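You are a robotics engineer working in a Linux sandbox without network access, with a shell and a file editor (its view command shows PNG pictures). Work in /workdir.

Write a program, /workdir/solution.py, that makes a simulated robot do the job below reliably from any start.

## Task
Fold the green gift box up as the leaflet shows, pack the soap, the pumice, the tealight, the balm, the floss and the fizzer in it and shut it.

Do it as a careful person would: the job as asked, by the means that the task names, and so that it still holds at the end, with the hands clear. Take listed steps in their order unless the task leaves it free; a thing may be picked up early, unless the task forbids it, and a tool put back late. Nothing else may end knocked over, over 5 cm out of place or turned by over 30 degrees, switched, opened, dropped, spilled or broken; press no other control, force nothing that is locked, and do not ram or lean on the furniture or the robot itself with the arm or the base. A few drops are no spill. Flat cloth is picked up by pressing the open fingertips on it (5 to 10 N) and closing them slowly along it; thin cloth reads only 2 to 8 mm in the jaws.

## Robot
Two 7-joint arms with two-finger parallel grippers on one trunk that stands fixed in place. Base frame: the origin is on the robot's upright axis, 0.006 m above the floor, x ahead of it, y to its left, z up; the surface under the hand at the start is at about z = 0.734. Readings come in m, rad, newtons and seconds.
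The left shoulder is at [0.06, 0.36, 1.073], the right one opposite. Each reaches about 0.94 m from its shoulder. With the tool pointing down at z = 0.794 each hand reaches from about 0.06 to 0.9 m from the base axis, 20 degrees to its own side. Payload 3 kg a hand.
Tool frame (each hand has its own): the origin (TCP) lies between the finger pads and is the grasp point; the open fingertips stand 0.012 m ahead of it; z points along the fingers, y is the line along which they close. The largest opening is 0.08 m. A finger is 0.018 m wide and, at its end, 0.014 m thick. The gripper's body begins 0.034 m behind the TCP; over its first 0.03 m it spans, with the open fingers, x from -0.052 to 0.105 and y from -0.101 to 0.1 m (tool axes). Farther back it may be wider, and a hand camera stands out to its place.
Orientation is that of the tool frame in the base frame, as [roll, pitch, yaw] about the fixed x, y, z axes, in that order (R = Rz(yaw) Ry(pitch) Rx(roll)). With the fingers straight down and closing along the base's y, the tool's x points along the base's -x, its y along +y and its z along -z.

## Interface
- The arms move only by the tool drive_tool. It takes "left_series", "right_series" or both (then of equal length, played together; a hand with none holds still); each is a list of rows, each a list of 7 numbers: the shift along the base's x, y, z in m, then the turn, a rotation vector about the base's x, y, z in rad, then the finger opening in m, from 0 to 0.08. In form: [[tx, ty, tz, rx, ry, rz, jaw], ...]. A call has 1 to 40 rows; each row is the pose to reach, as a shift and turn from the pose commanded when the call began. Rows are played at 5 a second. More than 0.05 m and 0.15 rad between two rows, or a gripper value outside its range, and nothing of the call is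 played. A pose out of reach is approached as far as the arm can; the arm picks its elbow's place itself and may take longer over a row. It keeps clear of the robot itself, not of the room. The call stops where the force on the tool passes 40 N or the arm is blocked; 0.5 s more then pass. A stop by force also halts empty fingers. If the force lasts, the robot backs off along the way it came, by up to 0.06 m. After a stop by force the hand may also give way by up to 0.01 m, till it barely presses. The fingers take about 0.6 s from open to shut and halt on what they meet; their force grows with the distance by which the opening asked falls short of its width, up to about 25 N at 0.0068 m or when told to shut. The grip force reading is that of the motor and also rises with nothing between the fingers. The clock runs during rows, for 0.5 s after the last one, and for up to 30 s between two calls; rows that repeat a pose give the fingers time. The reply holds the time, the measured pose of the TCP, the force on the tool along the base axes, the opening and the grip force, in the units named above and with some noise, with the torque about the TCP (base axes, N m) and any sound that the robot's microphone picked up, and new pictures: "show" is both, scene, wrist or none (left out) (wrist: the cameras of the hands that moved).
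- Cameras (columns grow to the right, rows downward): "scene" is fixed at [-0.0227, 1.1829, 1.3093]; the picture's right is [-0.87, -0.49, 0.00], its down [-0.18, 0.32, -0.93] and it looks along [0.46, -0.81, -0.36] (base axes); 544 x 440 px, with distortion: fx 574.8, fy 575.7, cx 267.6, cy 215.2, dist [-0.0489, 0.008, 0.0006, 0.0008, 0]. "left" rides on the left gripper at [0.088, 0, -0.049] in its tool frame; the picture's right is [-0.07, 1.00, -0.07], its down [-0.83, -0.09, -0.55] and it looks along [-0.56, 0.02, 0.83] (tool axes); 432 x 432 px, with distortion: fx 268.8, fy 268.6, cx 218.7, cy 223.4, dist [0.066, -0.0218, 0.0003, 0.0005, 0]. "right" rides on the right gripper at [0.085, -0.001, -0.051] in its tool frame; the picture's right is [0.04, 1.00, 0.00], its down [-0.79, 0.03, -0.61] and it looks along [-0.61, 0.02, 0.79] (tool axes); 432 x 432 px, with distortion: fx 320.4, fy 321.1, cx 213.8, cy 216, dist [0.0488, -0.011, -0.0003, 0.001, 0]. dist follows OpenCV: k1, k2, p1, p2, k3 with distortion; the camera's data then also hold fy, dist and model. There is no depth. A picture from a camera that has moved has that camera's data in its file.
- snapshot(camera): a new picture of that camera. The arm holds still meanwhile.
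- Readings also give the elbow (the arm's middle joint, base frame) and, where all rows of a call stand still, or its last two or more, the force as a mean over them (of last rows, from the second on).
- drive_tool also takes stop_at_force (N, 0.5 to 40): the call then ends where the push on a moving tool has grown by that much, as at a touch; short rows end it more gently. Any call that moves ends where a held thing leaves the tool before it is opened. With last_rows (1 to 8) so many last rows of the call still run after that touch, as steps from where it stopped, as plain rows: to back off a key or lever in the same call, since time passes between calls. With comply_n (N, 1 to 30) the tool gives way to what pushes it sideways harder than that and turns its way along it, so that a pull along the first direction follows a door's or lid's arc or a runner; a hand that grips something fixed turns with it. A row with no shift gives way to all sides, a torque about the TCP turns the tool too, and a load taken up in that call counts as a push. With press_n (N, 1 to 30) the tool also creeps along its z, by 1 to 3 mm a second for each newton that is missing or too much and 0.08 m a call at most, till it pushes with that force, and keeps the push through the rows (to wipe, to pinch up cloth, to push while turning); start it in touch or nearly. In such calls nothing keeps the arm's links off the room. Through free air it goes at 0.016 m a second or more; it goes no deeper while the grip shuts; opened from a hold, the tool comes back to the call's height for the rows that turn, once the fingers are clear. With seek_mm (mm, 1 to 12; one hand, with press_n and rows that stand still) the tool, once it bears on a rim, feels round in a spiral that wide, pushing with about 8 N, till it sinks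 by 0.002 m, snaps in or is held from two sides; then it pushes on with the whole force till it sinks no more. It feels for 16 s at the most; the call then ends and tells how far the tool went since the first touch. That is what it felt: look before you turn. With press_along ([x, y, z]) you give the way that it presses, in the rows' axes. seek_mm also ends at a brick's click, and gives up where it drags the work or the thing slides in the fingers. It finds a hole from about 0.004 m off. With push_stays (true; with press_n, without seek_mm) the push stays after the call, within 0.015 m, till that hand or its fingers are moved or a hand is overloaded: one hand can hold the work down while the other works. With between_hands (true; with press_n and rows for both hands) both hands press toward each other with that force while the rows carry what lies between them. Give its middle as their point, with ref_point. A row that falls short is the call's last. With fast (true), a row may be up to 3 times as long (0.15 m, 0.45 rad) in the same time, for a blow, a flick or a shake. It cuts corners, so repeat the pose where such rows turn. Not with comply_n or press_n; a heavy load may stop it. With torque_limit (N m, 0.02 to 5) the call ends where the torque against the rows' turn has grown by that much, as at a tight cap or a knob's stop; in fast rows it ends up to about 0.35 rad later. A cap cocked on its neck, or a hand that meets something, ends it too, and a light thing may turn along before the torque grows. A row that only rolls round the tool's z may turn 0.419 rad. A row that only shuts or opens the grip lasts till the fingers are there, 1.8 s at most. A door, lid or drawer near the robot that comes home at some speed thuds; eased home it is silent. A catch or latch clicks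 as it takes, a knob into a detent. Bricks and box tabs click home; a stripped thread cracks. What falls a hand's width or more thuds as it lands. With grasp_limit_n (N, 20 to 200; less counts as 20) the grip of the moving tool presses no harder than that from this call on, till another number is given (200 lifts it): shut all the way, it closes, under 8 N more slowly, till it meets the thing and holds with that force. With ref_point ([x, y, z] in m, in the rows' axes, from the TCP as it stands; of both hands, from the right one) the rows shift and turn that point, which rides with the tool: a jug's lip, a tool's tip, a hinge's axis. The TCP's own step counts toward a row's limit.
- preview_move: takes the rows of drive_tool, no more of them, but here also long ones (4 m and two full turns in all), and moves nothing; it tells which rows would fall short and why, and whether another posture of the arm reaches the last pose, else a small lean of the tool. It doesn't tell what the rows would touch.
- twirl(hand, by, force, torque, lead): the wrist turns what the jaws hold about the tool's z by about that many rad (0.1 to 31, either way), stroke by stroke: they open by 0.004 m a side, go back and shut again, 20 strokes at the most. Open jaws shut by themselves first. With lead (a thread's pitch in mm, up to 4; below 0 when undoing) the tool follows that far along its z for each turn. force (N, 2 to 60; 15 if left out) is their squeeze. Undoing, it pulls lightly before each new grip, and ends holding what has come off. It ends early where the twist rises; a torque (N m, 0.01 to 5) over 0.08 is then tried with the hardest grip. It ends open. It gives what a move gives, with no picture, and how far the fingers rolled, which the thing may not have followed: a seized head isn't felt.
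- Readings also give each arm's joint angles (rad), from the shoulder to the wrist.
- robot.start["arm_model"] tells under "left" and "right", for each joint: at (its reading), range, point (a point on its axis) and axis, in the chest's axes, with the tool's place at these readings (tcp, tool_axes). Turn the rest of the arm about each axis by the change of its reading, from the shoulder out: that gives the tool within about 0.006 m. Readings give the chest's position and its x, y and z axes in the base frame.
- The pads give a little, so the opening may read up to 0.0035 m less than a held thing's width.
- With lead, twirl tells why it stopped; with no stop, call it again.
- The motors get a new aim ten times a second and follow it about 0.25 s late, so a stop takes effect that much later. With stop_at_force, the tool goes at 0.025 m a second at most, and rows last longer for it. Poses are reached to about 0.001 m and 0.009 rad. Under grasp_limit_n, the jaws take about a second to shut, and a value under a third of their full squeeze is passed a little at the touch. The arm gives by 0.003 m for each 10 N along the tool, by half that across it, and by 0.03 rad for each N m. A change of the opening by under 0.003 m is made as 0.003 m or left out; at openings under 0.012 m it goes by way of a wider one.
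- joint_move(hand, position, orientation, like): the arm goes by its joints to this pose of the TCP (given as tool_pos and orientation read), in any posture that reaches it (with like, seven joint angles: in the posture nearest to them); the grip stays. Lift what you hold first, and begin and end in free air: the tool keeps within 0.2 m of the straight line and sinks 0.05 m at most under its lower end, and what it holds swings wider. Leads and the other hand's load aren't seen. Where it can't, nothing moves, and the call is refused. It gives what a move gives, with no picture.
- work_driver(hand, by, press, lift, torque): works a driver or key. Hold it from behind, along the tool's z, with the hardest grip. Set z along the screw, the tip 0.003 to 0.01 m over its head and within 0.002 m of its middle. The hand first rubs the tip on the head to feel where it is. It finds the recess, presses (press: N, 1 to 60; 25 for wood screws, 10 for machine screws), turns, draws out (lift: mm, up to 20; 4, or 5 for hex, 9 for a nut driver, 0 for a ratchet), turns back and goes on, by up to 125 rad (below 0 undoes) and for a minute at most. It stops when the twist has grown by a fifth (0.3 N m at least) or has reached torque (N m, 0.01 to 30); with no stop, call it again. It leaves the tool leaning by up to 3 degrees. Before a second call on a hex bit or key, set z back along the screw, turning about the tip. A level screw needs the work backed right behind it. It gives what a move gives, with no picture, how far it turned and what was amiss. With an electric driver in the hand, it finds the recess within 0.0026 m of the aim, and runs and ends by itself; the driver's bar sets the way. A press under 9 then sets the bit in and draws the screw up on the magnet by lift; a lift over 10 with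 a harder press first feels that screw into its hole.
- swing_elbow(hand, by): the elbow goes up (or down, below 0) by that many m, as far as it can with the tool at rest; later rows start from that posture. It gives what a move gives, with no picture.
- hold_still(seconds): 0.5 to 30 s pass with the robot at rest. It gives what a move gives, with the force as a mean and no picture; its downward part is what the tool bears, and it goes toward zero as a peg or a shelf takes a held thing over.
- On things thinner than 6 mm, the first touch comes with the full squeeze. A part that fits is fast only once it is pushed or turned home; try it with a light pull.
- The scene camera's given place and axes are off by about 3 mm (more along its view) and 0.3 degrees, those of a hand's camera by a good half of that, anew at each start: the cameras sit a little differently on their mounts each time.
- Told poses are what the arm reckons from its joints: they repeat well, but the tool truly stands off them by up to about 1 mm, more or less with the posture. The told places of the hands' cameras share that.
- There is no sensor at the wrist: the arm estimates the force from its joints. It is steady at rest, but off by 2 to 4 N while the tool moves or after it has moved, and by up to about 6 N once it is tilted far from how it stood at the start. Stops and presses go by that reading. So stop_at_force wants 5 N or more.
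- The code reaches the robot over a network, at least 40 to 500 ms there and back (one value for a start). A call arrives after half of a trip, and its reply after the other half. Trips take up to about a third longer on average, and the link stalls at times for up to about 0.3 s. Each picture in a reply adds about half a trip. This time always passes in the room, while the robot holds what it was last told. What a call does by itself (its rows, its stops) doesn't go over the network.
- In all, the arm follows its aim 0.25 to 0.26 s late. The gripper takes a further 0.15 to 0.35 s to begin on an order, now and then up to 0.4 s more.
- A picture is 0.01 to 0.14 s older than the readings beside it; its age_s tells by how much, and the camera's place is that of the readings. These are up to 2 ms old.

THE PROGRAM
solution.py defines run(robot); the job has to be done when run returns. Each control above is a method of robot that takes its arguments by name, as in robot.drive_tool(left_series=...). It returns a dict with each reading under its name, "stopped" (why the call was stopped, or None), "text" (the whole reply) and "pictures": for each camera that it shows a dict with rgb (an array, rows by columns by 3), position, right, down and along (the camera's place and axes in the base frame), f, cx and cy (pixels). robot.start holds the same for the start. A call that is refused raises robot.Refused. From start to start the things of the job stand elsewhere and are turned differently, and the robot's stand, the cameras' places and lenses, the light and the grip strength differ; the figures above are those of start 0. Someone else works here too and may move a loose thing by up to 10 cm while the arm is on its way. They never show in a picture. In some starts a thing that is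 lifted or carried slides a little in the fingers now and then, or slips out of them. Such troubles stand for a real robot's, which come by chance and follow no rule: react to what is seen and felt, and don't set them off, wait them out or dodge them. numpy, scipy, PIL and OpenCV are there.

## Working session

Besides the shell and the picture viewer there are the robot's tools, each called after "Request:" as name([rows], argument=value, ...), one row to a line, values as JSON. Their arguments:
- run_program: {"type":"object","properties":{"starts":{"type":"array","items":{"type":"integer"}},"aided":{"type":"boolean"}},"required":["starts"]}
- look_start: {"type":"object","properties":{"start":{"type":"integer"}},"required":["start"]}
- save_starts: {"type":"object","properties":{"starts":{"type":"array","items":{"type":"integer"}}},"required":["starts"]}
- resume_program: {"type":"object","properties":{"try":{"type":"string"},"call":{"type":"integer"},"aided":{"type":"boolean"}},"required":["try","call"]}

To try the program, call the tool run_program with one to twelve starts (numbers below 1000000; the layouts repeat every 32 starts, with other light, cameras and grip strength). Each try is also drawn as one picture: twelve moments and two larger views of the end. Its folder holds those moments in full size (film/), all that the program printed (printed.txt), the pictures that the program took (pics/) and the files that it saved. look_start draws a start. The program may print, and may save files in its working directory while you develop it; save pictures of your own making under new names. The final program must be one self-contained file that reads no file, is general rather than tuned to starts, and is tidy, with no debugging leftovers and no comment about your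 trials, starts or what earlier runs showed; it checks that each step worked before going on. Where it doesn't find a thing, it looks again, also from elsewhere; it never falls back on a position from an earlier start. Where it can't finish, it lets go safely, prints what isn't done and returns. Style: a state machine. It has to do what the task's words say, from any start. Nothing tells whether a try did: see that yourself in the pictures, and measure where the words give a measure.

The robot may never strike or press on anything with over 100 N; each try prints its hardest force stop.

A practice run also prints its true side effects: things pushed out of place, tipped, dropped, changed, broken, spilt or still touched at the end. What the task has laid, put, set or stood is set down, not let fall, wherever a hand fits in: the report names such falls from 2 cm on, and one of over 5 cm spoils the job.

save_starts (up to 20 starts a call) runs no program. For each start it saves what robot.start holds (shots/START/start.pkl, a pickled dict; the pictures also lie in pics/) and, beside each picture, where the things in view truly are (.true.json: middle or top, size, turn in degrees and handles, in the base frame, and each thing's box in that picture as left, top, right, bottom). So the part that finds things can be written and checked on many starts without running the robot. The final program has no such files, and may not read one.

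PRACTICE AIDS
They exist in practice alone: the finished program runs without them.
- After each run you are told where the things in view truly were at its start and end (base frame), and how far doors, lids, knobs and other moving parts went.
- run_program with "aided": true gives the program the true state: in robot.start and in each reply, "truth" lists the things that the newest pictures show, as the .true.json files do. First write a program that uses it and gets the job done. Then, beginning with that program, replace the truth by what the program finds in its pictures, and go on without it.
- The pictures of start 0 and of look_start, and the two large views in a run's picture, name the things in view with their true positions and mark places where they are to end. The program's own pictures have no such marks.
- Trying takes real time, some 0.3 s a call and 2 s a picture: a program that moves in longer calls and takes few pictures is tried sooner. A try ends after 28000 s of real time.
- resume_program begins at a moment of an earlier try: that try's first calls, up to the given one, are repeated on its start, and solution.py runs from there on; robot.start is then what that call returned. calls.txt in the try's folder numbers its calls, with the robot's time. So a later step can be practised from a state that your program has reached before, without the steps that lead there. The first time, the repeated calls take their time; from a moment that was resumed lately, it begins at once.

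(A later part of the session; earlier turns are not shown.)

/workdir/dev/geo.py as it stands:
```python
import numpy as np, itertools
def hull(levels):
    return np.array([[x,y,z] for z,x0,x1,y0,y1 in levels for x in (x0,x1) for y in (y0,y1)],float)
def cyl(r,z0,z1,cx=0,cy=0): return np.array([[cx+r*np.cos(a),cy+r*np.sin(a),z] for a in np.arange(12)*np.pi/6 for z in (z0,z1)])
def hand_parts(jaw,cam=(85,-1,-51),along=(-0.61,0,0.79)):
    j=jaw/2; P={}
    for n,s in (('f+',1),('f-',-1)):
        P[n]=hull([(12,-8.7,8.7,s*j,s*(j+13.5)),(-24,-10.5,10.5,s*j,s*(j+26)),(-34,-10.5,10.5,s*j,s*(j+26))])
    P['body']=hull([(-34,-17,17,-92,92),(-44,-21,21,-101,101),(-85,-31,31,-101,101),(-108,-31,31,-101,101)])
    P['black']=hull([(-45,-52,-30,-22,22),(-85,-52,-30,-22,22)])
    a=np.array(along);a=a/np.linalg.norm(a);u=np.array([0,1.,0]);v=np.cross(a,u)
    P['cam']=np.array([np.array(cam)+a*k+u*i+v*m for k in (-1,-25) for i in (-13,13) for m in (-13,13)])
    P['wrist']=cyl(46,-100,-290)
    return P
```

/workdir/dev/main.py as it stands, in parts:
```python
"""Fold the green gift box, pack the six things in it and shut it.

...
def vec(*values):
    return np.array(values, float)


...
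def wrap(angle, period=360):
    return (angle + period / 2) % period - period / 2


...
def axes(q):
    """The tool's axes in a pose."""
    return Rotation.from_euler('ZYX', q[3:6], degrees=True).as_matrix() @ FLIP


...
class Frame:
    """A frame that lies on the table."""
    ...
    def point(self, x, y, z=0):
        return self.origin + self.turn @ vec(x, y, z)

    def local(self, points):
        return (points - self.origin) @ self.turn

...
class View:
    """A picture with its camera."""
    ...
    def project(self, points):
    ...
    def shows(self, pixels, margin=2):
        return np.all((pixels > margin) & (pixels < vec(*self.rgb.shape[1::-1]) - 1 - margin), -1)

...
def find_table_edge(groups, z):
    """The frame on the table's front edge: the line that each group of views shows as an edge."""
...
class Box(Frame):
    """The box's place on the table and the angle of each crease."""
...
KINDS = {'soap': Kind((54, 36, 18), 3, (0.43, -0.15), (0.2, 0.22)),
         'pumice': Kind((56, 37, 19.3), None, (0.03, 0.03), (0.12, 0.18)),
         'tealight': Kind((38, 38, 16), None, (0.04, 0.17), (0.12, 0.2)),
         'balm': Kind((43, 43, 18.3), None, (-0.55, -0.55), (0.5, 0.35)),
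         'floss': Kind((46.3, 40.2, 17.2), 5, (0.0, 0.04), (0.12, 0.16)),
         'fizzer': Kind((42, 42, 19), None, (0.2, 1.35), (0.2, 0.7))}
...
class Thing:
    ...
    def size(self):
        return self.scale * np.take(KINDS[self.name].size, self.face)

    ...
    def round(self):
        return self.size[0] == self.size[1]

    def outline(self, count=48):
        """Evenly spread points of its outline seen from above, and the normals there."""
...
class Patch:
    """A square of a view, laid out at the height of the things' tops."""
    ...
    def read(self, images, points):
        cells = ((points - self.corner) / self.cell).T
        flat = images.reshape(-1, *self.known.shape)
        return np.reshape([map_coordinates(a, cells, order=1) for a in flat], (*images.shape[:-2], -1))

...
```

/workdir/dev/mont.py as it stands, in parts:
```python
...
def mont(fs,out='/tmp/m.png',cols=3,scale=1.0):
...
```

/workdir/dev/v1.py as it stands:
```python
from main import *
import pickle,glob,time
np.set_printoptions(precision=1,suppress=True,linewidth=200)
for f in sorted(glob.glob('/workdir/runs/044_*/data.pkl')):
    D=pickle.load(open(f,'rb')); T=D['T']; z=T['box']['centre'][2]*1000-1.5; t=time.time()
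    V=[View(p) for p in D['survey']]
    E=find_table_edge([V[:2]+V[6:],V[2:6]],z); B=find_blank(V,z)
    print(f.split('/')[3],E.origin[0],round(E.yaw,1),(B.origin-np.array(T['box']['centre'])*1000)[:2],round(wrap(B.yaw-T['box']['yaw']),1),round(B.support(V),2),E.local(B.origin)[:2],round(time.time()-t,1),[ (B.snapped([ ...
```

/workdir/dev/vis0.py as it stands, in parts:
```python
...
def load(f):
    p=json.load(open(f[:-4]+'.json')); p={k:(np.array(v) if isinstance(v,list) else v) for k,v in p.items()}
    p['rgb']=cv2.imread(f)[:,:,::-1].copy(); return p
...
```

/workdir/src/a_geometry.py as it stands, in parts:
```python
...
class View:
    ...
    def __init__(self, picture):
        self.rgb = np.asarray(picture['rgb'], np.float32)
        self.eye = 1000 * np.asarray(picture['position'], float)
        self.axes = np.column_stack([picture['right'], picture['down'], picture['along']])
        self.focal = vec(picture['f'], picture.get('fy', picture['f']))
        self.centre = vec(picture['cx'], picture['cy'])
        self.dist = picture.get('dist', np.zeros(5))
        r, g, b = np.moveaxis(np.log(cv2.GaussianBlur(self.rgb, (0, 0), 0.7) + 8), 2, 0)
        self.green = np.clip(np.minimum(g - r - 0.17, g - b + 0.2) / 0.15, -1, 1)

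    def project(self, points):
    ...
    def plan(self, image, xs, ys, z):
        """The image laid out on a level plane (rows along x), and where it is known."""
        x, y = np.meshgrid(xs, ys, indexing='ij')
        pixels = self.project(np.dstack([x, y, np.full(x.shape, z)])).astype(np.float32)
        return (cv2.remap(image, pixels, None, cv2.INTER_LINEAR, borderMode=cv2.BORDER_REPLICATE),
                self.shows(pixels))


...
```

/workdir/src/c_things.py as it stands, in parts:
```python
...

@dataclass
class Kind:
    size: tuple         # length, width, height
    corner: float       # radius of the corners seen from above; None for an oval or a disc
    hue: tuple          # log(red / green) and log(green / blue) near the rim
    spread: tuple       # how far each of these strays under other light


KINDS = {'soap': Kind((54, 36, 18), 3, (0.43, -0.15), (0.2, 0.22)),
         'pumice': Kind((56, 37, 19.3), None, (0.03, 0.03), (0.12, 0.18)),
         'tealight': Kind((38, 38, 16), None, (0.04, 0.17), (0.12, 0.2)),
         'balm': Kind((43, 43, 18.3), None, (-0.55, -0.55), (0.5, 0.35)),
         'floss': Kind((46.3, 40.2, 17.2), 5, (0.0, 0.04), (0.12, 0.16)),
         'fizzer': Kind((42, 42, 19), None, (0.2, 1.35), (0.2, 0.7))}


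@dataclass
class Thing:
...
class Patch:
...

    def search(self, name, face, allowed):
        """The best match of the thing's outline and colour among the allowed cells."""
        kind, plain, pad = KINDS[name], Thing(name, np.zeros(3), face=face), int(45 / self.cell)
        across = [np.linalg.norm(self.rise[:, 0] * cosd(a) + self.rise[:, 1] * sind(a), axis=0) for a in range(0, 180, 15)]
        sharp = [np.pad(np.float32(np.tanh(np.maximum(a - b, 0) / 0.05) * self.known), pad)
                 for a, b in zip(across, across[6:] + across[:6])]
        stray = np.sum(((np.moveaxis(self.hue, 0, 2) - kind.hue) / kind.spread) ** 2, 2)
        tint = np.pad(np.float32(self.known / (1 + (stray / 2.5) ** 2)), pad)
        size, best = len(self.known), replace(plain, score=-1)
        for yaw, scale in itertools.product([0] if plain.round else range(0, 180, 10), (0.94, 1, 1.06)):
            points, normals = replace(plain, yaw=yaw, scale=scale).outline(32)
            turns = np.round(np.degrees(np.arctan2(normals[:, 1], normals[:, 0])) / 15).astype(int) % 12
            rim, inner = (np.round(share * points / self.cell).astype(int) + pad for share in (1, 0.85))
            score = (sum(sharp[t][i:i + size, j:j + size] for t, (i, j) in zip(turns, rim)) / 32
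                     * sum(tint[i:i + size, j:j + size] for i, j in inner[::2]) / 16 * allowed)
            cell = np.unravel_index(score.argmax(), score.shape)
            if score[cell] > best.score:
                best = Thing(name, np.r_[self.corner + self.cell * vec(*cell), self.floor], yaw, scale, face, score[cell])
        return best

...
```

```bash
cd /workdir && cat dev/sim.py | head -150; cat dev/t2.py
```

```text
"""own rough physics stand-in for designing strokes"""
import numpy as np, mujoco, cv2
from scipy.spatial import ConvexHull
from scipy.spatial.transform import Rotation as Rot
import geo
FLIP=np.diag([1.,-1,-1])
def rect(x0,x1,y0,y1): return [(x0,y0),(x1,y0),(x1,y1),(x0,y1)]
def mir(p,k): return [(k*x,y) for x,y in p]
PARTS={'box':(None,None,None,[rect(-90,90,-55,62.5),rect(-90,90,-62.5,-60),rect(-32,32,-60,-55),rect(68,90,-60,-55),rect(-90,-68,-60,-55)],0)}
for k,n in ((-1,'left'),(1,'right')):
    PARTS[n+' side']=('box',(k*91.5,0),(0,-k,0),[mir(rect(91.5,128.5,-61,61),k)],122)
    PARTS[n+' front ear']=(n+' side',(k*110,-61),(-1,0,0),[mir([(95,-61),(126.7,-61),(126.7,-89),(117.5,-109),(95,-109)],k)],32)
    PARTS[n+' back ear']=(n+' side',(k*110,61),(1,0,0),[mir([(95,61),(126.7,61),(126.7,87),(117.5,106),(95,106)],k)],32)
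PARTS['front wall']=('box',(0,-64),(-1,0,0),[rect(-92.5,92.5,-102,-64)],183)
PARTS['wall top']=('front wall',(0,-102),(-1,0,0),[rect(-88,88,-109,-102)],176)
PARTS['inner wall']=('wall top',(0,-109),(-1,0,0),[[(-88,-109),(88,-109),(85.5,-144),(-85.5,-144)],rect(33,67,-147,-144),rect(-67,-33,-147,-144)],176)
PARTS['back wall']=('box',(0,64),(1,0,0),[rect(-91.5,91.5,64,102)],183)
PARTS['lid']=('back wall',(0,102),(1,0,0),[rect(-86.7,86.7,102,220.3)],174)
PARTS['lid flap']=('lid',(0,220.3),(1,0,0),[[(-81,220.3),(81,220.3),(70.5,249),(-70.5,249)]],162)
for k,n in ((-1,'left'),(1,'right')):
    PARTS[n+' lid wing']=('lid',(k*86.7,160),(0,-k,0),[mir([(86.7,213),(116,202),(116,141),(108,126),(99,114),(92,109),(86.7,107.5)],k)],105)
class Fake:
    class Refused(Exception): pass
    def __init__(s,c=(412,-40),yaw=-90,edge=387,z=742.4,kk=1.0,ratio=0.53,yld=16.7,fr=4.6,mu=0.5,folds=None,err=None,load=0,zoff=0,fmu=0):
        s.ratio,s.yld=ratio,np.radians(yld); s.z=z; s.err=err or {h:np.zeros(3) for h in ('left','right')}
        assets=[]; s.verts={}; s.My={}
        def geom(name,v,extra):
            v=np.array(v,float)/1000; s.verts[name]=v
            assets.append(f'<mesh name="{name}" vertex="{" ".join(map(str,v.ravel()))}"/>')
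            return f'<geom name="{name}" type="mesh" mesh="{name}" {extra}/>'
        def body(n):
            par,piv,ax,polys,L=PARTS[n]; piv=piv or (0,0); pp=(PARTS[par][1] or (0,0)) if par else (0,0)
            if par:
                My=0.115*L/122*kk; K=My/np.radians(yld); s.My[n]=My
                x=f'<body name="{n}" pos="{(piv[0]-pp[0])/1000} {(piv[1]-pp[1])/1000} 0"><joint name="{n}" axis="{ax[0]} {ax[1]} {ax[2]}" stiffness="{K}" frictionloss="{My*0.075}" damping="{My*0.03}" armature="{My*3e-4}" solreffriction="0.004 1" solimpfriction="0.99 0.999 0.001"/>'
            else:
                x=f'<body name="{n}" pos="{c[0]/1000} {c[1]/1000} {(z+1.5+zoff)/1000}" euler="0 0 {yaw}"><joint type="free" armature="0.00002"/>'
                if load: x+=f'<geom name="load" type="box" size=".07 .04 .009" pos="0 0.003 0.0106" mass="{load}"/>'
            for i,p in enumerate(polys): x+=geom(f'{n}{i}',[(a-piv[0],b-piv[1],t) for a,b in p for t in (-1.5,1.5)],'density="170"')
            for m in PARTS:
                if PARTS[m][0]==n: x+=body(m)
            return x+'</body>'
        hands='';act=''
        for h in ('left','right'):
            P=geo.hand_parts(0)
            hands+=f'<body name="{h}" gravcomp="1"><inertial pos="0 0 0" mass="2" diaginertia=".01 .01 .01"/>'
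            for i,a in enumerate(('1 0 0','0 1 0','0 0 1')):
                hands+=f'<joint name="{h}{i}" type="slide" axis="{a}"/>'; act+=f'<position joint="{h}{i}" kp="2400" kv="120"/>'
            for i,a in enumerate(('0 0 1','0 1 0','1 0 0')):
                hands+=f'<joint name="{h}{i+3}" axis="{a}"/>'; act+=f'<position joint="{h}{i+3}" kp="33" kv="1.5"/>'
            for n,v in P.items():
                if n[0]!='f': hands+=geom(h[0]+':'+n,v@FLIP,'mass="0"')
            for n,sg in (('f+',-1),('f-',1)):
                hands+=f'<body name="{h}{n}" gravcomp="1"><joint name="{h}{n}" type="slide" axis="0 {sg} 0" damping="150"/>'+geom(h[0]+':'+n,P[n]@FLIP,f'mass="0.1" friction="{max(mu,fmu)}"')+'</body>'
            hands+='</body>'
            act+=f'<position joint="{h}f+" kp="14000" forcerange="-50 50"/>'
        xml=f'''<mujoco><option timestep="0.001" integrator="implicitfast" cone="elliptic" impratio="5"><flag multiccd="enable"/></option><default><geom friction="{mu}" solref="0.003 1" solimp="0.98 0.995 0.0005"/></default>
<worldbody><geom name="table" type="box" size="0.3 0.8 0.015" pos="{edge/1000+0.3} 0 {z/1000-0.015}"/>{body('box')}{hands}</worldbody>
<asset>{"".join(assets)}</asset><contact><exclude body1="leftf+" body2="leftf-"/><exclude body1="rightf+" body2="rightf-"/></contact>
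<equality><joint joint1="leftf+" joint2="leftf-" solref="0.003 1"/><joint joint1="rightf+" joint2="rightf-" solref="0.003 1"/></equality><actuator>{act}</actuator></mujoco>'''
        s.m=mujoco.MjModel.from_xml_string(xml); s.d=mujoco.MjData(s.m)
        s.names=[n for n in PARTS if n!='box']; s.ia=np.array([s.m.joint(n).qposadr[0] for n in s.names])
        s.cmd={'left':np.array([.45,.2,.95,np.pi/2,0,0,0]),'right':np.array([.45,-.25,.95,1.5*np.pi,0,0,0])}
        s.ih={h:s.m.joint(h+'0').qposadr[0] for h in s.cmd}
        for i,h in enumerate(s.cmd): s.d.qpos[s.ih[h]:s.ih[h]+6]=s.cmd[h][:6]; s.d.ctrl[7*i:7*i+7]=s.cmd[h]
        s.ij=np.array([s.m.joint(n).id for n in s.names]); s.Myv=np.array([s.My[n] for n in s.names]); s.top=np.full(len(s.names),s.yld)
        for n,a in (folds or {}).items():
            a=np.radians(np.broadcast_to(a,2)); j=s.m.joint(n).qposadr[0]; s.d.qpos[j]=a[0]; s.m.qpos_spring[j]=a[1]; s.top[s.names.index(n)]=a[1]/(ratio+0.1)+s.yld
        s.frames=[]; s.touch={}; s.latch=False; s.peak={}
        s.m.jnt_stiffness[s.ij]=s.Myv/(s.top-ratio*(s.top-s.yld))
        s.step(200); s.start=s.reply()
    def step(s,n):
        for _ in range(n//10):
            mujoco.mj_step(s.m,s.d,10)
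            q=s.d.qpos[s.ia]; r=s.m.qpos_spring[s.ia]
            s.top=np.maximum(s.top,q); r0=s.ratio*(s.top-s.yld); r=np.maximum(r,r0)
            r=r+np.maximum(0,(s.ratio+0.113)*(q-s.yld)-r)*0.01/6
            s.m.qpos_spring[s.ia]=r; s.m.jnt_stiffness[s.ij]=s.Myv/np.maximum(s.top-r0,r-q)
            for n_,a in zip(s.names,np.degrees(q)): s.peak[n_]=max(s.peak.get(n_,0),a)
        f=np.zeros(6); cur={}
        for i in range(s.d.ncon):
            c=s.d.contact[i]; mujoco.mj_contactForce(s.m,s.d,i,f)
            key=(s.m.geom(c.geom1).name,s.m.geom(c.geom2).name); cur[key]=cur.get(key,0)+f[0]
        s.cur=cur
        for k,v in cur.items(): s.touch[k]=max(s.touch.get(k,0),v)
    def ang(s): return dict(zip(s.names,np.degrees(s.d.qpos[s.ia])))
    def contacts(s,thr=0.5):
        ab=lambda n: n if ':' in n else ''.join(w[0] for w in n.split())+n[-1].strip('0')
        t={f'{ab(a)}|{ab(b)}':round(v) for (a,b),v in s.touch.items() if v>thr and not (a=='table' and ':' not in b)}; s.touch={}
        return ' '.join(f'{k}={v}' for k,v in t.items())
    def reply(s):
        o=dict(stopped=None,text='time',pictures={},time=s.d.time)
        for i,h in enumerate(s.cmd):
            q=s.d.qpos[s.ih[h]:s.ih[h]+8]
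            o[h+'_tool_pos']=q[:3]-s.err[h]/1000; o[h+'_orientation']=Rot.from_matrix(Rot.from_euler('ZYX',q[3:6]).as_matrix()@FLIP).as_euler('xyz')
            o[h+'_width']=q[6]+q[7]; o[h+'_wrist_force']=-s.d.actuator_force[7*i:7*i+3]
        b=s.d.body('box'); R=b.xmat.reshape(3,3)
        o['truth']=[dict(name='box',centre=np.round(b.xpos,4).tolist(),yaw=round(float(np.degrees(np.arctan2(R[1,0],R[0,0]))),1),tilt=round(np.degrees(np.arccos(min(1,R[2,2])))))]
        o['truth']+=[dict(name=n,now=a,pivot=s.d.body(n).xpos.copy()) for n,a in s.ang().items()]
        return o
    def hold_still(s,seconds): s.step(int(seconds*1000)); return s.reply()
    def snapshot(s,camera): return s.reply()
    def drive_tool(s,left_series=None,right_series=None,show='none',**kw):
        S={h:x for h,x in (('left',left_series),('right',right_series)) if x}; c0={h:s.cmd[h].copy() for h in S}
        for i in range(len(next(iter(S.values())))):
            a={h:s.cmd[h].copy() for h in S}
            for h in S:
                r=S[h][i]; e=(Rot.from_rotvec(r[3:6])*Rot.from_euler('ZYX',c0[h][3:6])).as_euler('ZYX'); e[0]+=2*np.pi*round((a[h][3]-e[0])/2/np.pi)
                s.cmd[h]=np.r_[c0[h][:3]+r[:3],e,r[6]/2]
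            for u in np.arange(1,11)/10:
                for j,h in enumerate(s.cmd):
                    if h in S: s.d.ctrl[7*j:7*j+7]=a[h]+(s.cmd[h]-a[h])*u+np.r_[s.err[h]/1000,0,0,0,0]
                s.step(20)
        s.step(300)
        if show!='none': s.frames.append(s.scene())
        return s.reply()
    def scene(s):
        out=[]
        for n,v in s.verts.items():
            b=s.d.body(s.m.geom(n).bodyid[0]); out.append((n,(v@b.xmat.reshape(3,3).T+b.xpos)*1000))
        t=s.m.geom('table'); out.append(('table',(t.pos+t.size*np.array([[a,b,c] for a in (-1,1) for b in (-1,1) for c in (-1,1)]))*1000))
        return out
def draw(scene,c,az,el,W=420,Hh=320,sc=1.5,skip=()):
    a=Rot.from_euler('ZY',[az,el],degrees=True).as_matrix(); al,rt,dn=a[:,0],-a[:,1],-a[:,2]
    im=np.full((Hh,W,3),255,np.uint8); Z=np.full((Hh,W),1e9); yy,xx=np.mgrid[:Hh,:W]
    for n,v in scene:
        if any(k in n for k in skip): continue
        P=np.c_[(v-c)@rt*sc+W/2,(v-c)@dn*sc+Hh/2,(v-c)@al*sc]; hull=ConvexHull(P)
        col=np.array((120,170,210) if n=='table' else (220,200,200) if ':' in n else (60,120,230) if 'ear' in n else (200,170,40) if 'wing' in n or 'flap' in n or 'inner' in n else (90,190,80))
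        for f,e in zip(hull.simplices,hull.equations):
            if e[2]>-1e-6: continue
            m=np.zeros((Hh,W),np.uint8); cv2.fillConvexPoly(m,np.round(P[f,:2]*16).astype(np.int32),1,shift=4)
            z=np.maximum(-(e[0]*xx+e[1]*yy+e[3])/e[2],P[f,2].min()); m=(m>0)&(z<Z); Z[m]=z[m]; im[m]=col*(0.6+0.4*(e[:3]@[-.3,-.6,-.74]))
    return im
from man import *; from sim import *; from mont import mont; import time
F={'left side':(91,91),'right side':(91,91),'front wall':(90,90),'wall top':(89,89),'inner wall':(91,91)}; F.update({f'{a} front ear':(90,90) for a in ('left','right')}); F.update({f'{a} back ear':(85,82) for a in ('left','right')})
def start(F,**kw):
    r=Fake((500,-40),folds=F,**kw); g=Rig(r); B=truebox(g,742.4)
    def rp(t,hs=HANDS):
        a=r.ang(); print(t,' '.join(f"{h[0]}F{np.round(g.o[h+'_wrist_force']).astype(int)}" for h in hs),' '.join(''.join(w[0] for w in n.split())+f'={a[n]:.0f}' for n in a if 'lid' in n or n=='back wall'),g.T['box']['centre'],g.T['box']['yaw'],g.T['box']['tilt'],'\n     ',' '.join(c for c in r.contacts(1).split() if 'fe' not in c))
    g.rep=rp
    return r,g,B
if __name__=='__main__':
    r,g,B=start(F)
    wing(g,B,1,True); ungrip(g,B,-1); wing(g,B,-1,False); flap(g,B,-1,r.ang()['back wall'])
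    mont([draw(f,B.p(0,60,90),-20,35,sc=0.9) for f in r.frames[0:6]+r.frames[10:13]])
```

```bash
cd /workdir/dev && cat mont.py && cat > v2.py <<'E'
from main import *
import pickle,glob,time
from mont import mont
ims=[]
for f in sorted(glob.glob('/workdir/runs/044_*/data.pkl')):
    D=pickle.load(open(f,'rb')); T=D['T']; z=T['box']['centre'][2]*1000-1.5
    B=Box(np.r_[np.array(T['box']['centre'][:2])*1000,z],T['box']['yaw'])
    s=f.split('/')[3]
    for i in (6,7):
        v=View(D['survey'][i]); P=np.array([B.point(x,y,3) for x in range(-80,81,10) for y in range(-130,230,10)]); px=v.project(P); px=px[v.shows(px)].astype(int)
        c=np.log(v.rgb[px[:,1],px[:,0]]+8); a=np.log(v.rgb[20:200].reshape(-1,3)+8)
        print(s,i,np.median(np.exp(c)-8,0).round(),np.percentile(c[:,1]-c[:,0],[10,50,90]).round(2),np.percentile(c[:,1]-c[:,2],[10,50,90]).round(2),'table',np.median(a[:,1]-a[:,0]).round(2),np.median(a[:,1]-a[:,2]).round(2))
    if s.endswith('start4'): ims=[p['rgb'][...,::-1] for p in D['survey'][4:]]
mont(ims)
E
python v2.py
```

```text
import sys,cv2,numpy as np
def mont(fs,out='/tmp/m.png',cols=3,scale=1.0):
    ims=[]
    for f in fs:
        im=cv2.imread(f) if isinstance(f,str) else f
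        im=cv2.resize(im,None,fx=scale,fy=scale,interpolation=cv2.INTER_AREA if scale<1 else cv2.INTER_CUBIC)
        if isinstance(f,str): cv2.putText(im,f.split('/')[-1][:-4],(3,12),0,0.42,(0,255,255),1)
        ims.append(im)
    h=max(i.shape[0] for i in ims); w=max(i.shape[1] for i in ims)
    rows=(len(ims)+cols-1)//cols
    M=np.zeros((rows*h,cols*w,3),np.uint8)
    for k,i in enumerate(ims): M[k//cols*h:k//cols*h+i.shape[0],k%cols*w:k%cols*w+i.shape[1]]=i
    cv2.imwrite(out,M)
if __name__=='__main__':
    mont(sys.argv[3:],cols=int(sys.argv[1]),scale=float(sys.argv[2]))
044_start1 6 [ 79. 119.  91.] [0.35 0.38 0.41] [0.23 0.25 0.27] table -0.14 0.36
044_start1 7 [ 75. 111.  86.] [0.04 0.37 0.4 ] [0.07 0.23 0.25] table -0.14 0.37
044_start10 6 [62. 89. 65.] [-0.05  0.3   0.34] [0.02 0.26 0.29] table -0.2 0.24
044_start10 7 [66. 93. 66.] [0.28 0.31 0.33] [0.28 0.31 0.33] table -0.28 0.18
044_start11 6 [ 70. 110.  83.] [-0.04  0.43  0.47] [0.02 0.27 0.29] table -0.19 0.27
044_start11 7 [ 84. 124.  87.] [-0.03  0.35  0.38] [0.12 0.32 0.33] table -0.19 0.3
044_start14 6 [50. 82. 55.] [0.38 0.43 0.47] [0.31 0.35 0.38] table -0.22 0.16
044_start14 7 [ 73. 110.  80.] [-0.07  0.39  0.43] [-0.06  0.31  0.33] table -0.3 0.11
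044_start15 6 [ 95. 130.  83.] [-0.07  0.29  0.32] [0.21 0.42 0.44] table -0.28 0.43
044_start15 7 [100. 145. 108.] [0.33 0.36 0.38] [0.27 0.28 0.3 ] table -0.15 0.29
044_start4 6 [73. 96. 66.] [0.16 0.25 0.27] [0.3  0.34 0.36] table -0.26 0.33
044_start4 7 [ 83. 111.  85.] [-0.06  0.28  0.3 ] [0.01 0.25 0.27] table -0.23 0.35
044_start6 6 [ 70. 109.  85.] [-0.01  0.4   0.43] [0.05 0.23 0.25] table -0.18 0.26
044_start6 7 [ 66. 104.  81.] [0.38 0.42 0.45] [0.22 0.24 0.26] table -0.15 0.24
044_start7 6 [ 62. 101.  64.] [-0.05  0.46  0.5 ] [0.06 0.41 0.43] table -0.26 0.27
044_start7 7 [55. 91. 58.] [0.06 0.45 0.48] [0.3  0.4  0.42] table -0.23 0.25
044_start9 6 [61. 94. 74.] [0.32 0.38 0.43] [0.18 0.22 0.25] table -0.2 0.2
044_start9 7 [ 73. 105.  83.] [-0.05  0.35  0.38] [0.08 0.23 0.25] table -0.24 0.21
```

```bash
cd /workdir && python - <<'E'
import re
s=open('src/a_geometry.py').read()
s=s.replace("""        self.green = np.clip(np.minimum(g - r - 0.17, g - b + 0.2) / 0.15, -1, 1)
""","""        card = np.median(np.r_[(g - r)[(g - r > 0.14) & (g - b > 0.05)], np.full(500, 0.36)])
        self.green = np.float32(np.clip(np.minimum(g - r - 0.45 * card, g - b + 0.2) / (0.4 * card), -1, 1))
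""")
open('src/a_geometry.py','w').write(s)
E
dev/mk; cd dev; python v1.py | cut -c1-150
cat > v3.py <<'E'
from main import *
import pickle,glob,time
from mont import mont
ims=[]
for f in sorted(glob.glob('/workdir/runs/044_*/data.pkl')):
    D=pickle.load(open(f,'rb')); T=D['T']
    V=[View(p) for p in D['survey']]
    for n in KINDS:
        p=np.array(T[n]['centre'])*1000
        v=min(V,key=lambda v:np.linalg.norm(v.project(p)-216))
        for v in (v,View(D['close'][n][0])):
            s=np.arange(40,-40,-1.)
            ims.append(np.uint8(v.plan(v.rgb,p[0]+s,p[1]+s,p[2]+9)[0])[...,::-1])
mont(ims,cols=12,scale=1.2)
E
python v3.py
```

```text
044_start1 468.5 -84.0 [-0.4 -1.6] 0.2 0.71 [ 13.6 104.2] 1.1 [array([ 1. , -0.6]), array([-1.2,  0.9]), array([ 1.2, -0.1]), array([-1.5,  0.8])]
044_start10 414.5 -92.0 [-0.9 -0.4] -0.4 0.81 [188.  158.3] 1.0 [array([ 0.8, -1.2]), array([-0.6, -0.1]), array([ 0.6, -0.9]), array([ 0.9, -0. ])]
044_start11 432.5 -85.8 [0.4 0.4] 0.5 0.72 [ 11.9 194.5] 1.1 [array([ 2.3, -1.1]), array([-0.1, -0. ]), array([-1.2, -0.6]), array([0.1, 0.3])]
044_start14 512.0 -87.4 [-2.2 -0.9] -0.3 0.72 [-21.5 144.9] 1.0 [array([-0.8, -1.4]), array([2.5, 1.2]), array([-0.4,  0.1]), array([2.4, 0.1])]
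044_start15 353.0 -93.0 [-1.5 -0.3] 0.5 0.79 [ 59.4 132.8] 1.1 [array([0.4, 0.5]), array([0.3, 1.7]), array([-1.7, -0.6]), array([-0.9,  0.3])]
044_start4 411.5 -83.0 [-1.4 -0.6] -0.3 0.8 [ -1.4 213.9] 1.0 [array([-0.8, -0.2]), array([1.1, 0.5]), array([ 0.1, -0.5]), array([1.4, 1.2])]
044_start6 311.0 -89.6 [-1.5  1.4] 0.1 0.77 [ 50.3 243.2] 1.1 [array([ 0.2, -0.4]), array([0.1, 1. ]), array([-0.2, -0.7]), array([-0.3,  0.2])]
044_start7 360.5 -85.0 [-2.  -0.2] 0.3 0.8 [  6.1 205.8] 1.0 [array([-1.2,  0.6]), array([ 0.3, -0.6]), array([-0.5, -0.4]), array([1.7, 0.3])]
044_start9 332.0 -86.6 [-2.5  0.3] 0.2 0.84 [-109.   142.2] 1.1 [array([ 0. , -0.8]), array([1.2, 1.1]), array([-1. , -0.4]), array([-0.2,  1.6])]
```

View /tmp/m.png

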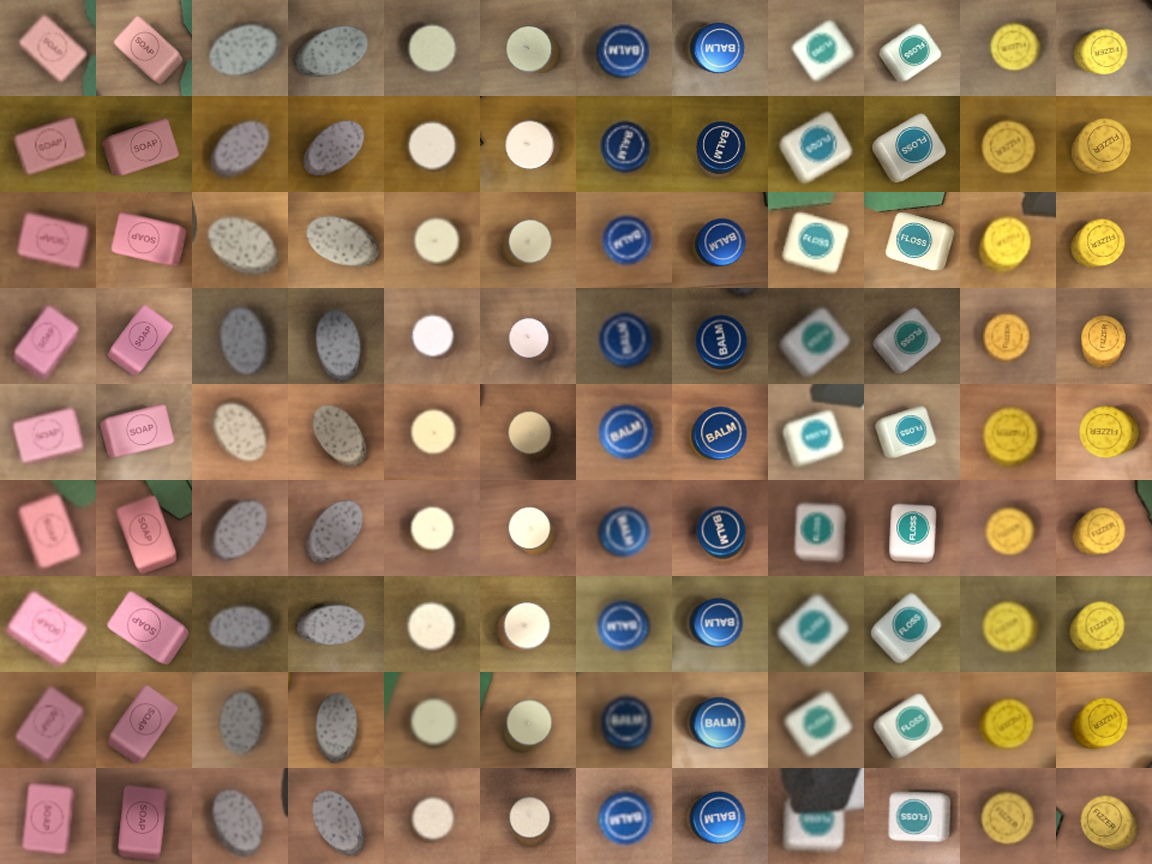

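```bash
cd /workdir/dev && cat > v4.py <<'E'
from main import *
import pickle,glob,time
np.set_printoptions(precision=2,suppress=True,linewidth=200)
S={n:[] for n in list(KINDS)+['table']}
for f in sorted(glob.glob('/workdir/runs/044_*/data.pkl')):
    D=pickle.load(open(f,'rb')); T=D['T']; z=T['box']['centre'][2]*1000-1.5
    V=[View(p) for p in D['survey']]
    for n in KINDS:
        p=np.r_[np.array(T[n]['centre'][:2])*1000,z]
        for v in V+[View(D['close'][n][0])]:
            px=v.project(p)
            if not v.shows(px,30) or px[1]>300: continue
            P=Patch(v,p,50,KINDS[n].size[2],1.0); t=Thing(n,p,T[n]['yaw']); o,_=t.outline()
            S[n].append(np.r_[[np.median(P.read(P.hue,p[:2]+s*(o-p[:2])),1) for s in (0.82,0.4)]].ravel())
            S['table'].append(np.median(P.read(P.hue,p[:2]+1.7*(o-p[:2])),1))
for n in S: a=np.array(S[n]); print(n,len(a),a.mean(0),a.std(0),a.min(0),a.max(0))
print({n:T[n] for n in ('soap','floss')})
E
python v4.py
```

```text
soap 26 [ 0.35 -0.07  0.36 -0.08] [0.04 0.05 0.04 0.05] [ 0.26 -0.12  0.27 -0.16] [0.43 0.07 0.44 0.04]
pumice 26 [0.04 0.04 0.04 0.03] [0.03 0.04 0.03 0.05] [-0.03 -0.01 -0.03 -0.02] [0.09 0.13 0.08 0.12]
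tealight 32 [0.04 0.11 0.03 0.12] [0.03 0.05 0.03 0.06] [-0.01  0.01 -0.01  0.  ] [0.11 0.23 0.11 0.24]
balm 30 [-0.28 -0.31 -0.56 -0.43] [0.08 0.07 0.11 0.12] [-0.42 -0.47 -0.8  -0.6 ] [-0.12 -0.15 -0.29  0.01]
floss 32 [ 0.03  0.06 -0.56 -0.  ] [0.02 0.04 0.11 0.06] [-0.02  0.01 -0.86 -0.13] [ 0.08  0.13 -0.38  0.08]
fizzer 25 [0.17 0.89 0.16 0.94] [0.05 0.23 0.06 0.23] [0.03 0.62 0.01 0.66] [0.25 1.46 0.26 1.49]
table 171 [0.23 0.31] [0.06 0.16] [0.1  0.12] [0.33 0.84]
{'soap': {'name': 'soap', 'centre': [0.462, -0.1, 0.749], 'size': [0.057, 0.038, 0.017], 'yaw': 174.0, 'tilt': 0, 'foot_top_z': [0.74, 0.757]}, 'floss': {'name': 'floss', 'centre': [0.595, 0.321, 0.748], 'size': [0.049, 0.043, 0.016], 'yaw': 88.0, 'tilt': 0, 'foot_top_z': [0.74, 0.756]}}
```

```bash
cd /workdir && python - <<'E'
s=open('src/c_things.py').read()
a=s.index("@dataclass\nclass Kind"); b=s.index("@dataclass\nclass Thing")
s=s[:a]+'''@dataclass
class Kind:
    size: tuple         # length, width, height
    corner: float       # radius of the corners seen from above; None for an oval or a disc
    rim: tuple          # log(red / green) and log(green / blue) near the rim, and how far each strays
    core: tuple = None  # the same for a label in the middle


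KINDS = {'soap': Kind((54, 36, 18), 3, (0.36, -0.08, 0.12, 0.14)),
         'pumice': Kind((56, 37, 19.3), None, (0.04, 0.03, 0.09, 0.12)),
         'tealight': Kind((38, 38, 16), None, (0.03, 0.11, 0.09, 0.14)),
         'balm': Kind((43, 43, 18.3), None, (-0.5, -0.45, 0.35, 0.25)),
         'floss': Kind((46.3, 40.2, 17.2), 5, (0.02, 0.05, 0.09, 0.12), (-0.55, 0, 0.25, 0.18)),
         'fizzer': Kind((42, 42, 19), None, (0.15, 1.1, 0.14, 0.45))}


'''+s[b:]
s=s.replace('''        stray = np.sum(((np.moveaxis(self.hue, 0, 2) - kind.hue) / kind.spread) ** 2, 2)
        tint = np.pad(np.float32(self.known / (1 + (stray / 2.5) ** 2)), pad)
''','''        rim, core = (np.pad(self.tint(hue), pad) for hue in (kind.rim, plain.flat and kind.core or kind.rim))
''')
s=s.replace('''            rim, inner = (np.round(share * points / self.cell).astype(int) + pad for share in (1, 0.85))
            score = (sum(sharp[t][i:i + size, j:j + size] for t, (i, j) in zip(turns, rim)) / 32
                     * sum(tint[i:i + size, j:j + size] for i, j in inner[::2]) / 16 * allowed)
''','''            score = (mean([sharp[t] for t in turns], points) * mean([rim] * 16, 0.82 * points[::2])
                     * mean([core] * 8, 0.4 * points[::4]) * allowed)
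''')
s=s.replace('''        size, best = len(self.known), replace(plain, score=-1)
''','''        size, best = len(self.known), replace(plain, score=-1)

        def mean(images, offsets):
            cells = np.round(offsets / self.cell).astype(int) + pad
            return sum(image[i:i + size, j:j + size] for image, (i, j) in zip(images, cells)) / len(cells)

''')
s=s.replace('''    def search(self''','''    def tint(self, hue):
        """How well each cell has this colour, from 0 to 1."""
        stray = np.sum(((np.moveaxis(self.hue, 0, 2) - hue[:2]) / hue[2:]) ** 2, 2)
        return np.float32(self.known / (1 + (stray / 2.5) ** 2))

    def search(self''')
open('src/c_things.py','w').write(s)
E
dev/mk; cd dev; cat > v5.py <<'E'
from main import *
import pickle,glob,time
np.set_printoptions(precision=1,suppress=True,linewidth=200)
for f in sorted(glob.glob('/workdir/runs/044_*/data.pkl')):
    D=pickle.load(open(f,'rb')); T=D['T']; z=T['box']['centre'][2]*1000-1.5; t0=time.time()
    V=[View(p) for p in D['survey']]; E=find_table_edge([V[:2]+V[6:],V[2:6]],z)
    good={n:[] for n in KINDS}; bad={n:[] for n in KINDS}
    for v in V:
        mid=v.eye+v.axes[:,2]*(z-v.eye[2])/v.axes[2,2]; P=Patch(v,mid,300,18,2.0)
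        G=np.dstack(np.meshgrid(*(P.corner[i]+2*np.arange(len(P.known)) for i in (0,1)),indexing='ij'))
        dep=E.local(np.dstack([G,0*G[...,0]]))[...,1]; ok=(dep>0)&(dep<440)
        for n in KINDS:
            p=np.array(T[n]['centre'][:2])*1000; near=np.linalg.norm(G-p,axis=2)<25
            good[n].append(P.search(n,(0,1,2),ok&near)); bad[n].append(P.search(n,(0,1,2),ok&~near))
    out=''
    for n in KINDS:
        g=max(good[n],key=lambda t:t.score); b=max(bad[n],key=lambda t:t.score); p=np.array(T[n]['centre'][:2])*1000
        out+=f' {n[:4]} {g.score:.2f}/{b.score:.2f} e{np.linalg.norm(g.place[:2]-p):.0f} {0 if g.round else wrap(g.yaw-T[n]["yaw"],180):.0f} d{E.local(g.place)[1]:.0f}'
    print(f.split('/')[3][9:],out,round(time.time()-t0))
E
python v5.py
```

```text
1  soap 0.54/0.12 e5 3 d214 pumi 0.86/0.49 e3 -3 d122 teal 0.97/0.58 e3 0 d128 balm 0.78/0.08 e3 0 d241 flos 0.88/0.17 e6 6 d58 fizz 0.88/0.22 e7 0 d166 4
10  soap 0.89/0.13 e2 2 d238 pumi 0.97/0.64 e3 1 d160 teal 1.00/0.61 e1 0 d101 balm 0.85/0.11 e2 0 d136 flos 0.93/0.08 e1 -1 d130 fizz 0.86/0.33 e1 0 d237 4
11  soap 0.91/0.19 e2 3 d256 pumi 0.95/0.53 e2 3 d150 teal 0.99/0.69 e1 0 d97 balm 0.80/0.06 e0 0 d36 flos 0.87/0.11 e1 -4 d49 fizz 0.97/0.06 e4 0 d350 4
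14  soap 0.85/0.18 e5 -4 d282 pumi 0.91/0.61 e4 0 d142 teal 0.93/0.56 e4 0 d166 balm 0.83/0.06 e3 0 d63 flos 0.85/0.11 e2 0 d275 fizz 0.63/0.05 e2 0 d152 4
15  soap 0.86/0.26 e2 -4 d135 pumi 0.79/0.57 e2 -7 d238 teal 0.87/0.65 e3 0 d42 balm 0.77/0.05 e5 0 d78 flos 0.84/0.12 e3 2 d199 fizz 1.00/0.25 e1 0 d226 4
4  soap 0.90/0.22 e2 0 d50 pumi 0.95/0.53 e1 -2 d247 teal 0.99/0.57 e0 0 d70 balm 0.77/0.04 e1 0 d101 flos 0.94/0.17 e2 3 d112 fizz 0.84/0.09 e4 0 d208 4
6  soap 0.91/0.23 e2 4 d198 pumi 0.97/0.63 e1 5 d374 teal 0.99/0.67 e1 0 d191 balm 0.77/0.06 e4 0 d287 flos 0.86/0.13 e4 -3 d426 fizz 0.98/0.13 e5 0 d116 4
7  soap 0.87/0.24 e4 5 d400 pumi 0.92/0.52 e3 3 d53 teal 0.97/0.66 e2 0 d152 balm 0.64/0.03 e3 0 d228 flos 0.88/0.11 e4 -3 d73 fizz 0.96/0.05 e3 0 d112 4
9  soap 0.84/0.17 e3 -4 d121 pumi 0.93/0.58 e2 0 d256 teal 0.96/0.56 e2 0 d203 balm 0.82/0.07 e1 0 d60 flos 0.89/0.11 e2 2 d280 fizz 0.73/0.12 e2 0 d273 4
```

```bash
cd /workdir/dev && ls ../shots | head -40 | tr '\n' ' '; ls ../shots/3 ../shots/3/pics; cat > v6.py <<'E'
from main import *
import json,glob
np.set_printoptions(precision=0,suppress=True,linewidth=200)
SH={1:vec(60,-360),-1:vec(60,360)}
def truth(s):
    T={}
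    for f in glob.glob(f'/workdir/shots/{s}/pics/*.true.json'):
        d=json.load(open(f)); d=d if isinstance(d,list) else d.get('things',d)
        for t in d: T[t['name'].replace('green gift box ','').replace('green gift ','')]=t
    return T
if __name__=='__main__':
  for s in range(32):
    T=truth(s); o=f'{s}'
    if 'box' in T:
        B=Frame(np.array(T['box']['centre'])*1000,T['box']['yaw']); y=25
        o+=f' {B.origin[:2]} {B.yaw:.0f}'
        if abs(wrap(B.yaw+90))>90: B=Frame(B.origin,B.yaw+180); y=-25
        o+=f' clamp {[round(np.linalg.norm(B.point(k*145,y)[:2]-SH[k])) for k in (-1,1)]}'
    for n in KINDS:
        if n in T:
            p=np.array(T[n]['centre'][:2])*1000; k=1 if p[1]<0 else -1; d=np.linalg.norm(p-SH[k])
            if d>740: o+=f' {n} {p} d{d:.0f} a{wrap(T[n]["yaw"]-np.degrees(np.arctan2(*(p-SH[k])[::-1])),180):.0f}'
        else: o+=f' -{n[:2]}'
    o+=' | '+' '.join(f"{n[:4]}{np.array(t['centre'][:2])*1000}" for n,t in T.items() if n not in KINDS and 'now' not in t and n!='box' and 'centre' in t and 'goal' not in n)
    print(o)
E
python v6.py
```

```text
0 1 10 11 12 13 14 15 16 17 18 19 2 20 21 22 23 24 25 26 27 28 29 3 30 31 4 5 6 7 8 9 ../shots/3:
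pics
start.pkl

../shots/3/pics:
000_left.json
000_left.png
000_left.true.json
000_right.json
000_right.png
000_right.true.json
000_scene.json
000_scene.png
000_scene.true.json
0 [605.  95.] -109 clamp [631, 606] | 
1 [574.  -1.] -83 clamp [563, 598] | 
2 [565. -50.] -91 clamp [595, 553] | 
3 [ 565. -283.] -59 clamp [678, 602] tealight [808.  41.] d813 a81 | 
4 [625.  28.] -60 clamp [550, 714] | 
5 [622. -68.] -78 clamp [623, 636] pumice [ 862. -164.] d826 a-80 balm [ 839. -248.] d787 a20 fizzer [791. 193.] d750 a17 | 
6 [556. -50.] 69 clamp [588, 459] | 
7 [568.  12.] -111 clamp [624, 531] | 
8 [ 599. -145.] -67 clamp [621, 625] tealight [842.   1.] d860 a21 | 
9 [470. 117.] -108 clamp [492, 511] | 
10 [ 567. -193.] -52 clamp [609, 620] | 
11 [627.   2.] -174 clamp [803, 534] fizzer [ 807. -287.] d751 a-73 | 
12 [564.  56.] -104 clamp [588, 562] | 
13 [ 533. -126.] -80 clamp [581, 531] | 
14 [658.  29.] 91 clamp [600, 625] soap [ 807. -185.] d767 a-49 | 
15 [484. -66.] -77 clamp [501, 506] | 
16 [ 604. -101.] -95 clamp [663, 568] | 
17 [ 569. -122.] -115 clamp [694, 480] floss [766.  99.] d753 a-24 | 
18 [494.  23.] -120 clamp [574, 455] | 
19 [565. -31.] -100 clamp [610, 536] | 
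20 [527. -48.] -103 clamp [591, 488] | 
21 [ 526. -164.] -81 clamp [601, 516] | 
22 [ 549. -158.] -105 clamp [672, 479] | 
23 [595. -38.] -104 clamp [650, 553] | 
24 [602.   3.] -96 clamp [621, 593] | 
25 [617. -76.] -122 clamp [732, 523] tealight [770.  47.] d776 a-15 | 
26 [608.  95.] -59 clamp [511, 730] | 
27 [569. 106.] -86 clamp [535, 633] | 
28 [592.  -9.] -72 clamp [558, 640] | 
29 [605. -91.] 114 clamp [568, 595] | 
30 [666.  97.] -173 clamp [800, 623] balm [ 847. -201.] d803 a-16 fizzer [847.  31.] d853 a69 | 
31 [ 546. -111.] -74 clamp [571, 562] | 
```

```bash
cd /workdir/dev && ls ../runs/044_start5/pics | head -30 | tr '\n' ' '; cat ../runs/044_start5/pics/002_left.json; cat > pics.py <<'E'
from main import *
import json,glob
def load(f):
    d=json.load(open(f[:-4]+'.json')); d['rgb']=cv2.imread(f)[...,::-1]
    return d
E
cat ortho.py; sed -n 1,30p vis0.py
```

```text
000_left.json 000_left.png 000_right.json 000_right.png 000_scene.json 000_scene.png 002_left.json 002_left.png 002_right.json 002_right.png 003_left.json 003_left.png 003_right.json 003_right.png 005_left.json 005_left.png 005_right.json 005_right.png 006_left.json 006_left.png 006_right.json 006_right.png 010_right.json 010_right.png 013_scene.json 013_scene.png {"position": [0.3996, 0.4504, 1.1494], "right": [0.0009, 1.0, -0.0021], "down": [0.9854, -0.0006, 0.1702], "along": [0.1702, -0.0022, -0.9854], "f": 268.2, "cx": 220.3, "cy": 227.0, "fy": 268.8, "dist": [0.0963, -0.0251, -0.0001, -0.0008, 0], "model": "radial", "age_s": 0.029}import pickle,numpy as np,cv2,glob,sys
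from mont import mont
def proj(p,P):
    d=np.asarray(P)/1000-p['position']; z=d@p['along']; x=d@p['right']/z; y=d@p['down']/z
    k1,k2,p1,p2,k3=p['dist']; r=x*x+y*y; g=1+k1*r+k2*r*r
    u=(x*g+2*p1*x*y+p2*(r+2*x*x))*p['f']+p['cx']; v=(y*g+p1*(r+2*y*y)+2*p2*x*y)*p['fy']+p['cy']
    return u,v,r
ims=[]
for f in sorted(glob.glob('/workdir/runs/044_*/data.pkl')):
    D=pickle.load(open(f,'rb')); z=D['T']['box']['centre'][2]*1000-1.5
    X,Y=np.meshgrid(np.arange(1100,200,-3.),np.arange(750,-750,-3.),indexing='ij'); P=np.dstack([X,Y,X*0+z]); best=np.full(X.shape,9.); im=np.zeros(X.shape+(3,),np.uint8)
    for p in D['survey']:
        u,v,r=proj(p,P); r=r+(v>300)*2; ok=(u>0)&(u<431)&(v>0)&(v<431)&(r<best)&(r%2<1.4); best[ok]=r[ok]
        im[ok]=cv2.remap(p['rgb'],u.astype('f4'),v.astype('f4'),1)[ok]
    ims.append(im[...,::-1].copy())
mont(ims)
import numpy as np, cv2, json
def load(f):
    p=json.load(open(f[:-4]+'.json')); p={k:(np.array(v) if isinstance(v,list) else v) for k,v in p.items()}
    p['rgb']=cv2.imread(f)[:,:,::-1].copy(); return p
def proj(p,X):
    d=X-p['position']; z=d@p['along']; x=d@p['right']/z; y=d@p['down']/z
    k1,k2,p1,p2,k3=p['dist']; r=x*x+y*y; g=1+k1*r+k2*r*r+k3*r**3
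    return np.stack([p['cx']+p['f']*(x*g+2*p1*x*y+p2*(r+2*x*x)),p['cy']+p['fy']*(y*g+p1*(r+2*y*y)+2*p2*x*y)],-1)
```

```bash
cd /workdir/dev && cat > v7.py <<'E'
from pics import *; from v6 import truth; from mont import mont
ims=[]
for s in (1,3,4,5,6,7,8,9,10,11,14,15):
    fs=[f for f in sorted(glob.glob(f'/workdir/runs/044_start{s}/pics/*t.png')) if '000_' not in f][:8]
    V=[View(load(f)) for f in fs]; z=truth(s)['box']['centre'][2]*1000-1.5
    xs,ys=np.arange(1150,250,-4.),np.arange(760,-760,-4.); X,Y=np.meshgrid(xs,ys,indexing='ij'); P=np.dstack([X,Y,X*0+z]); best=np.full(X.shape,1e9); im=np.zeros(X.shape+(3,),np.uint8)
    for v in V:
        a,k=v.plan(v.rgb,xs,ys,z); px=v.project(P); r=np.linalg.norm(px-216,axis=2)+(px[...,1]>300)*500; ok=k&(r<best); best[ok]=r[ok]; im[ok]=a[ok]
    im=im[...,::-1].copy(); cv2.putText(im,str(s),(3,14),0,.5,(0,255,255)); ims.append(im)
mont(ims)
E
python v7.py
```

```text
(no output)
```

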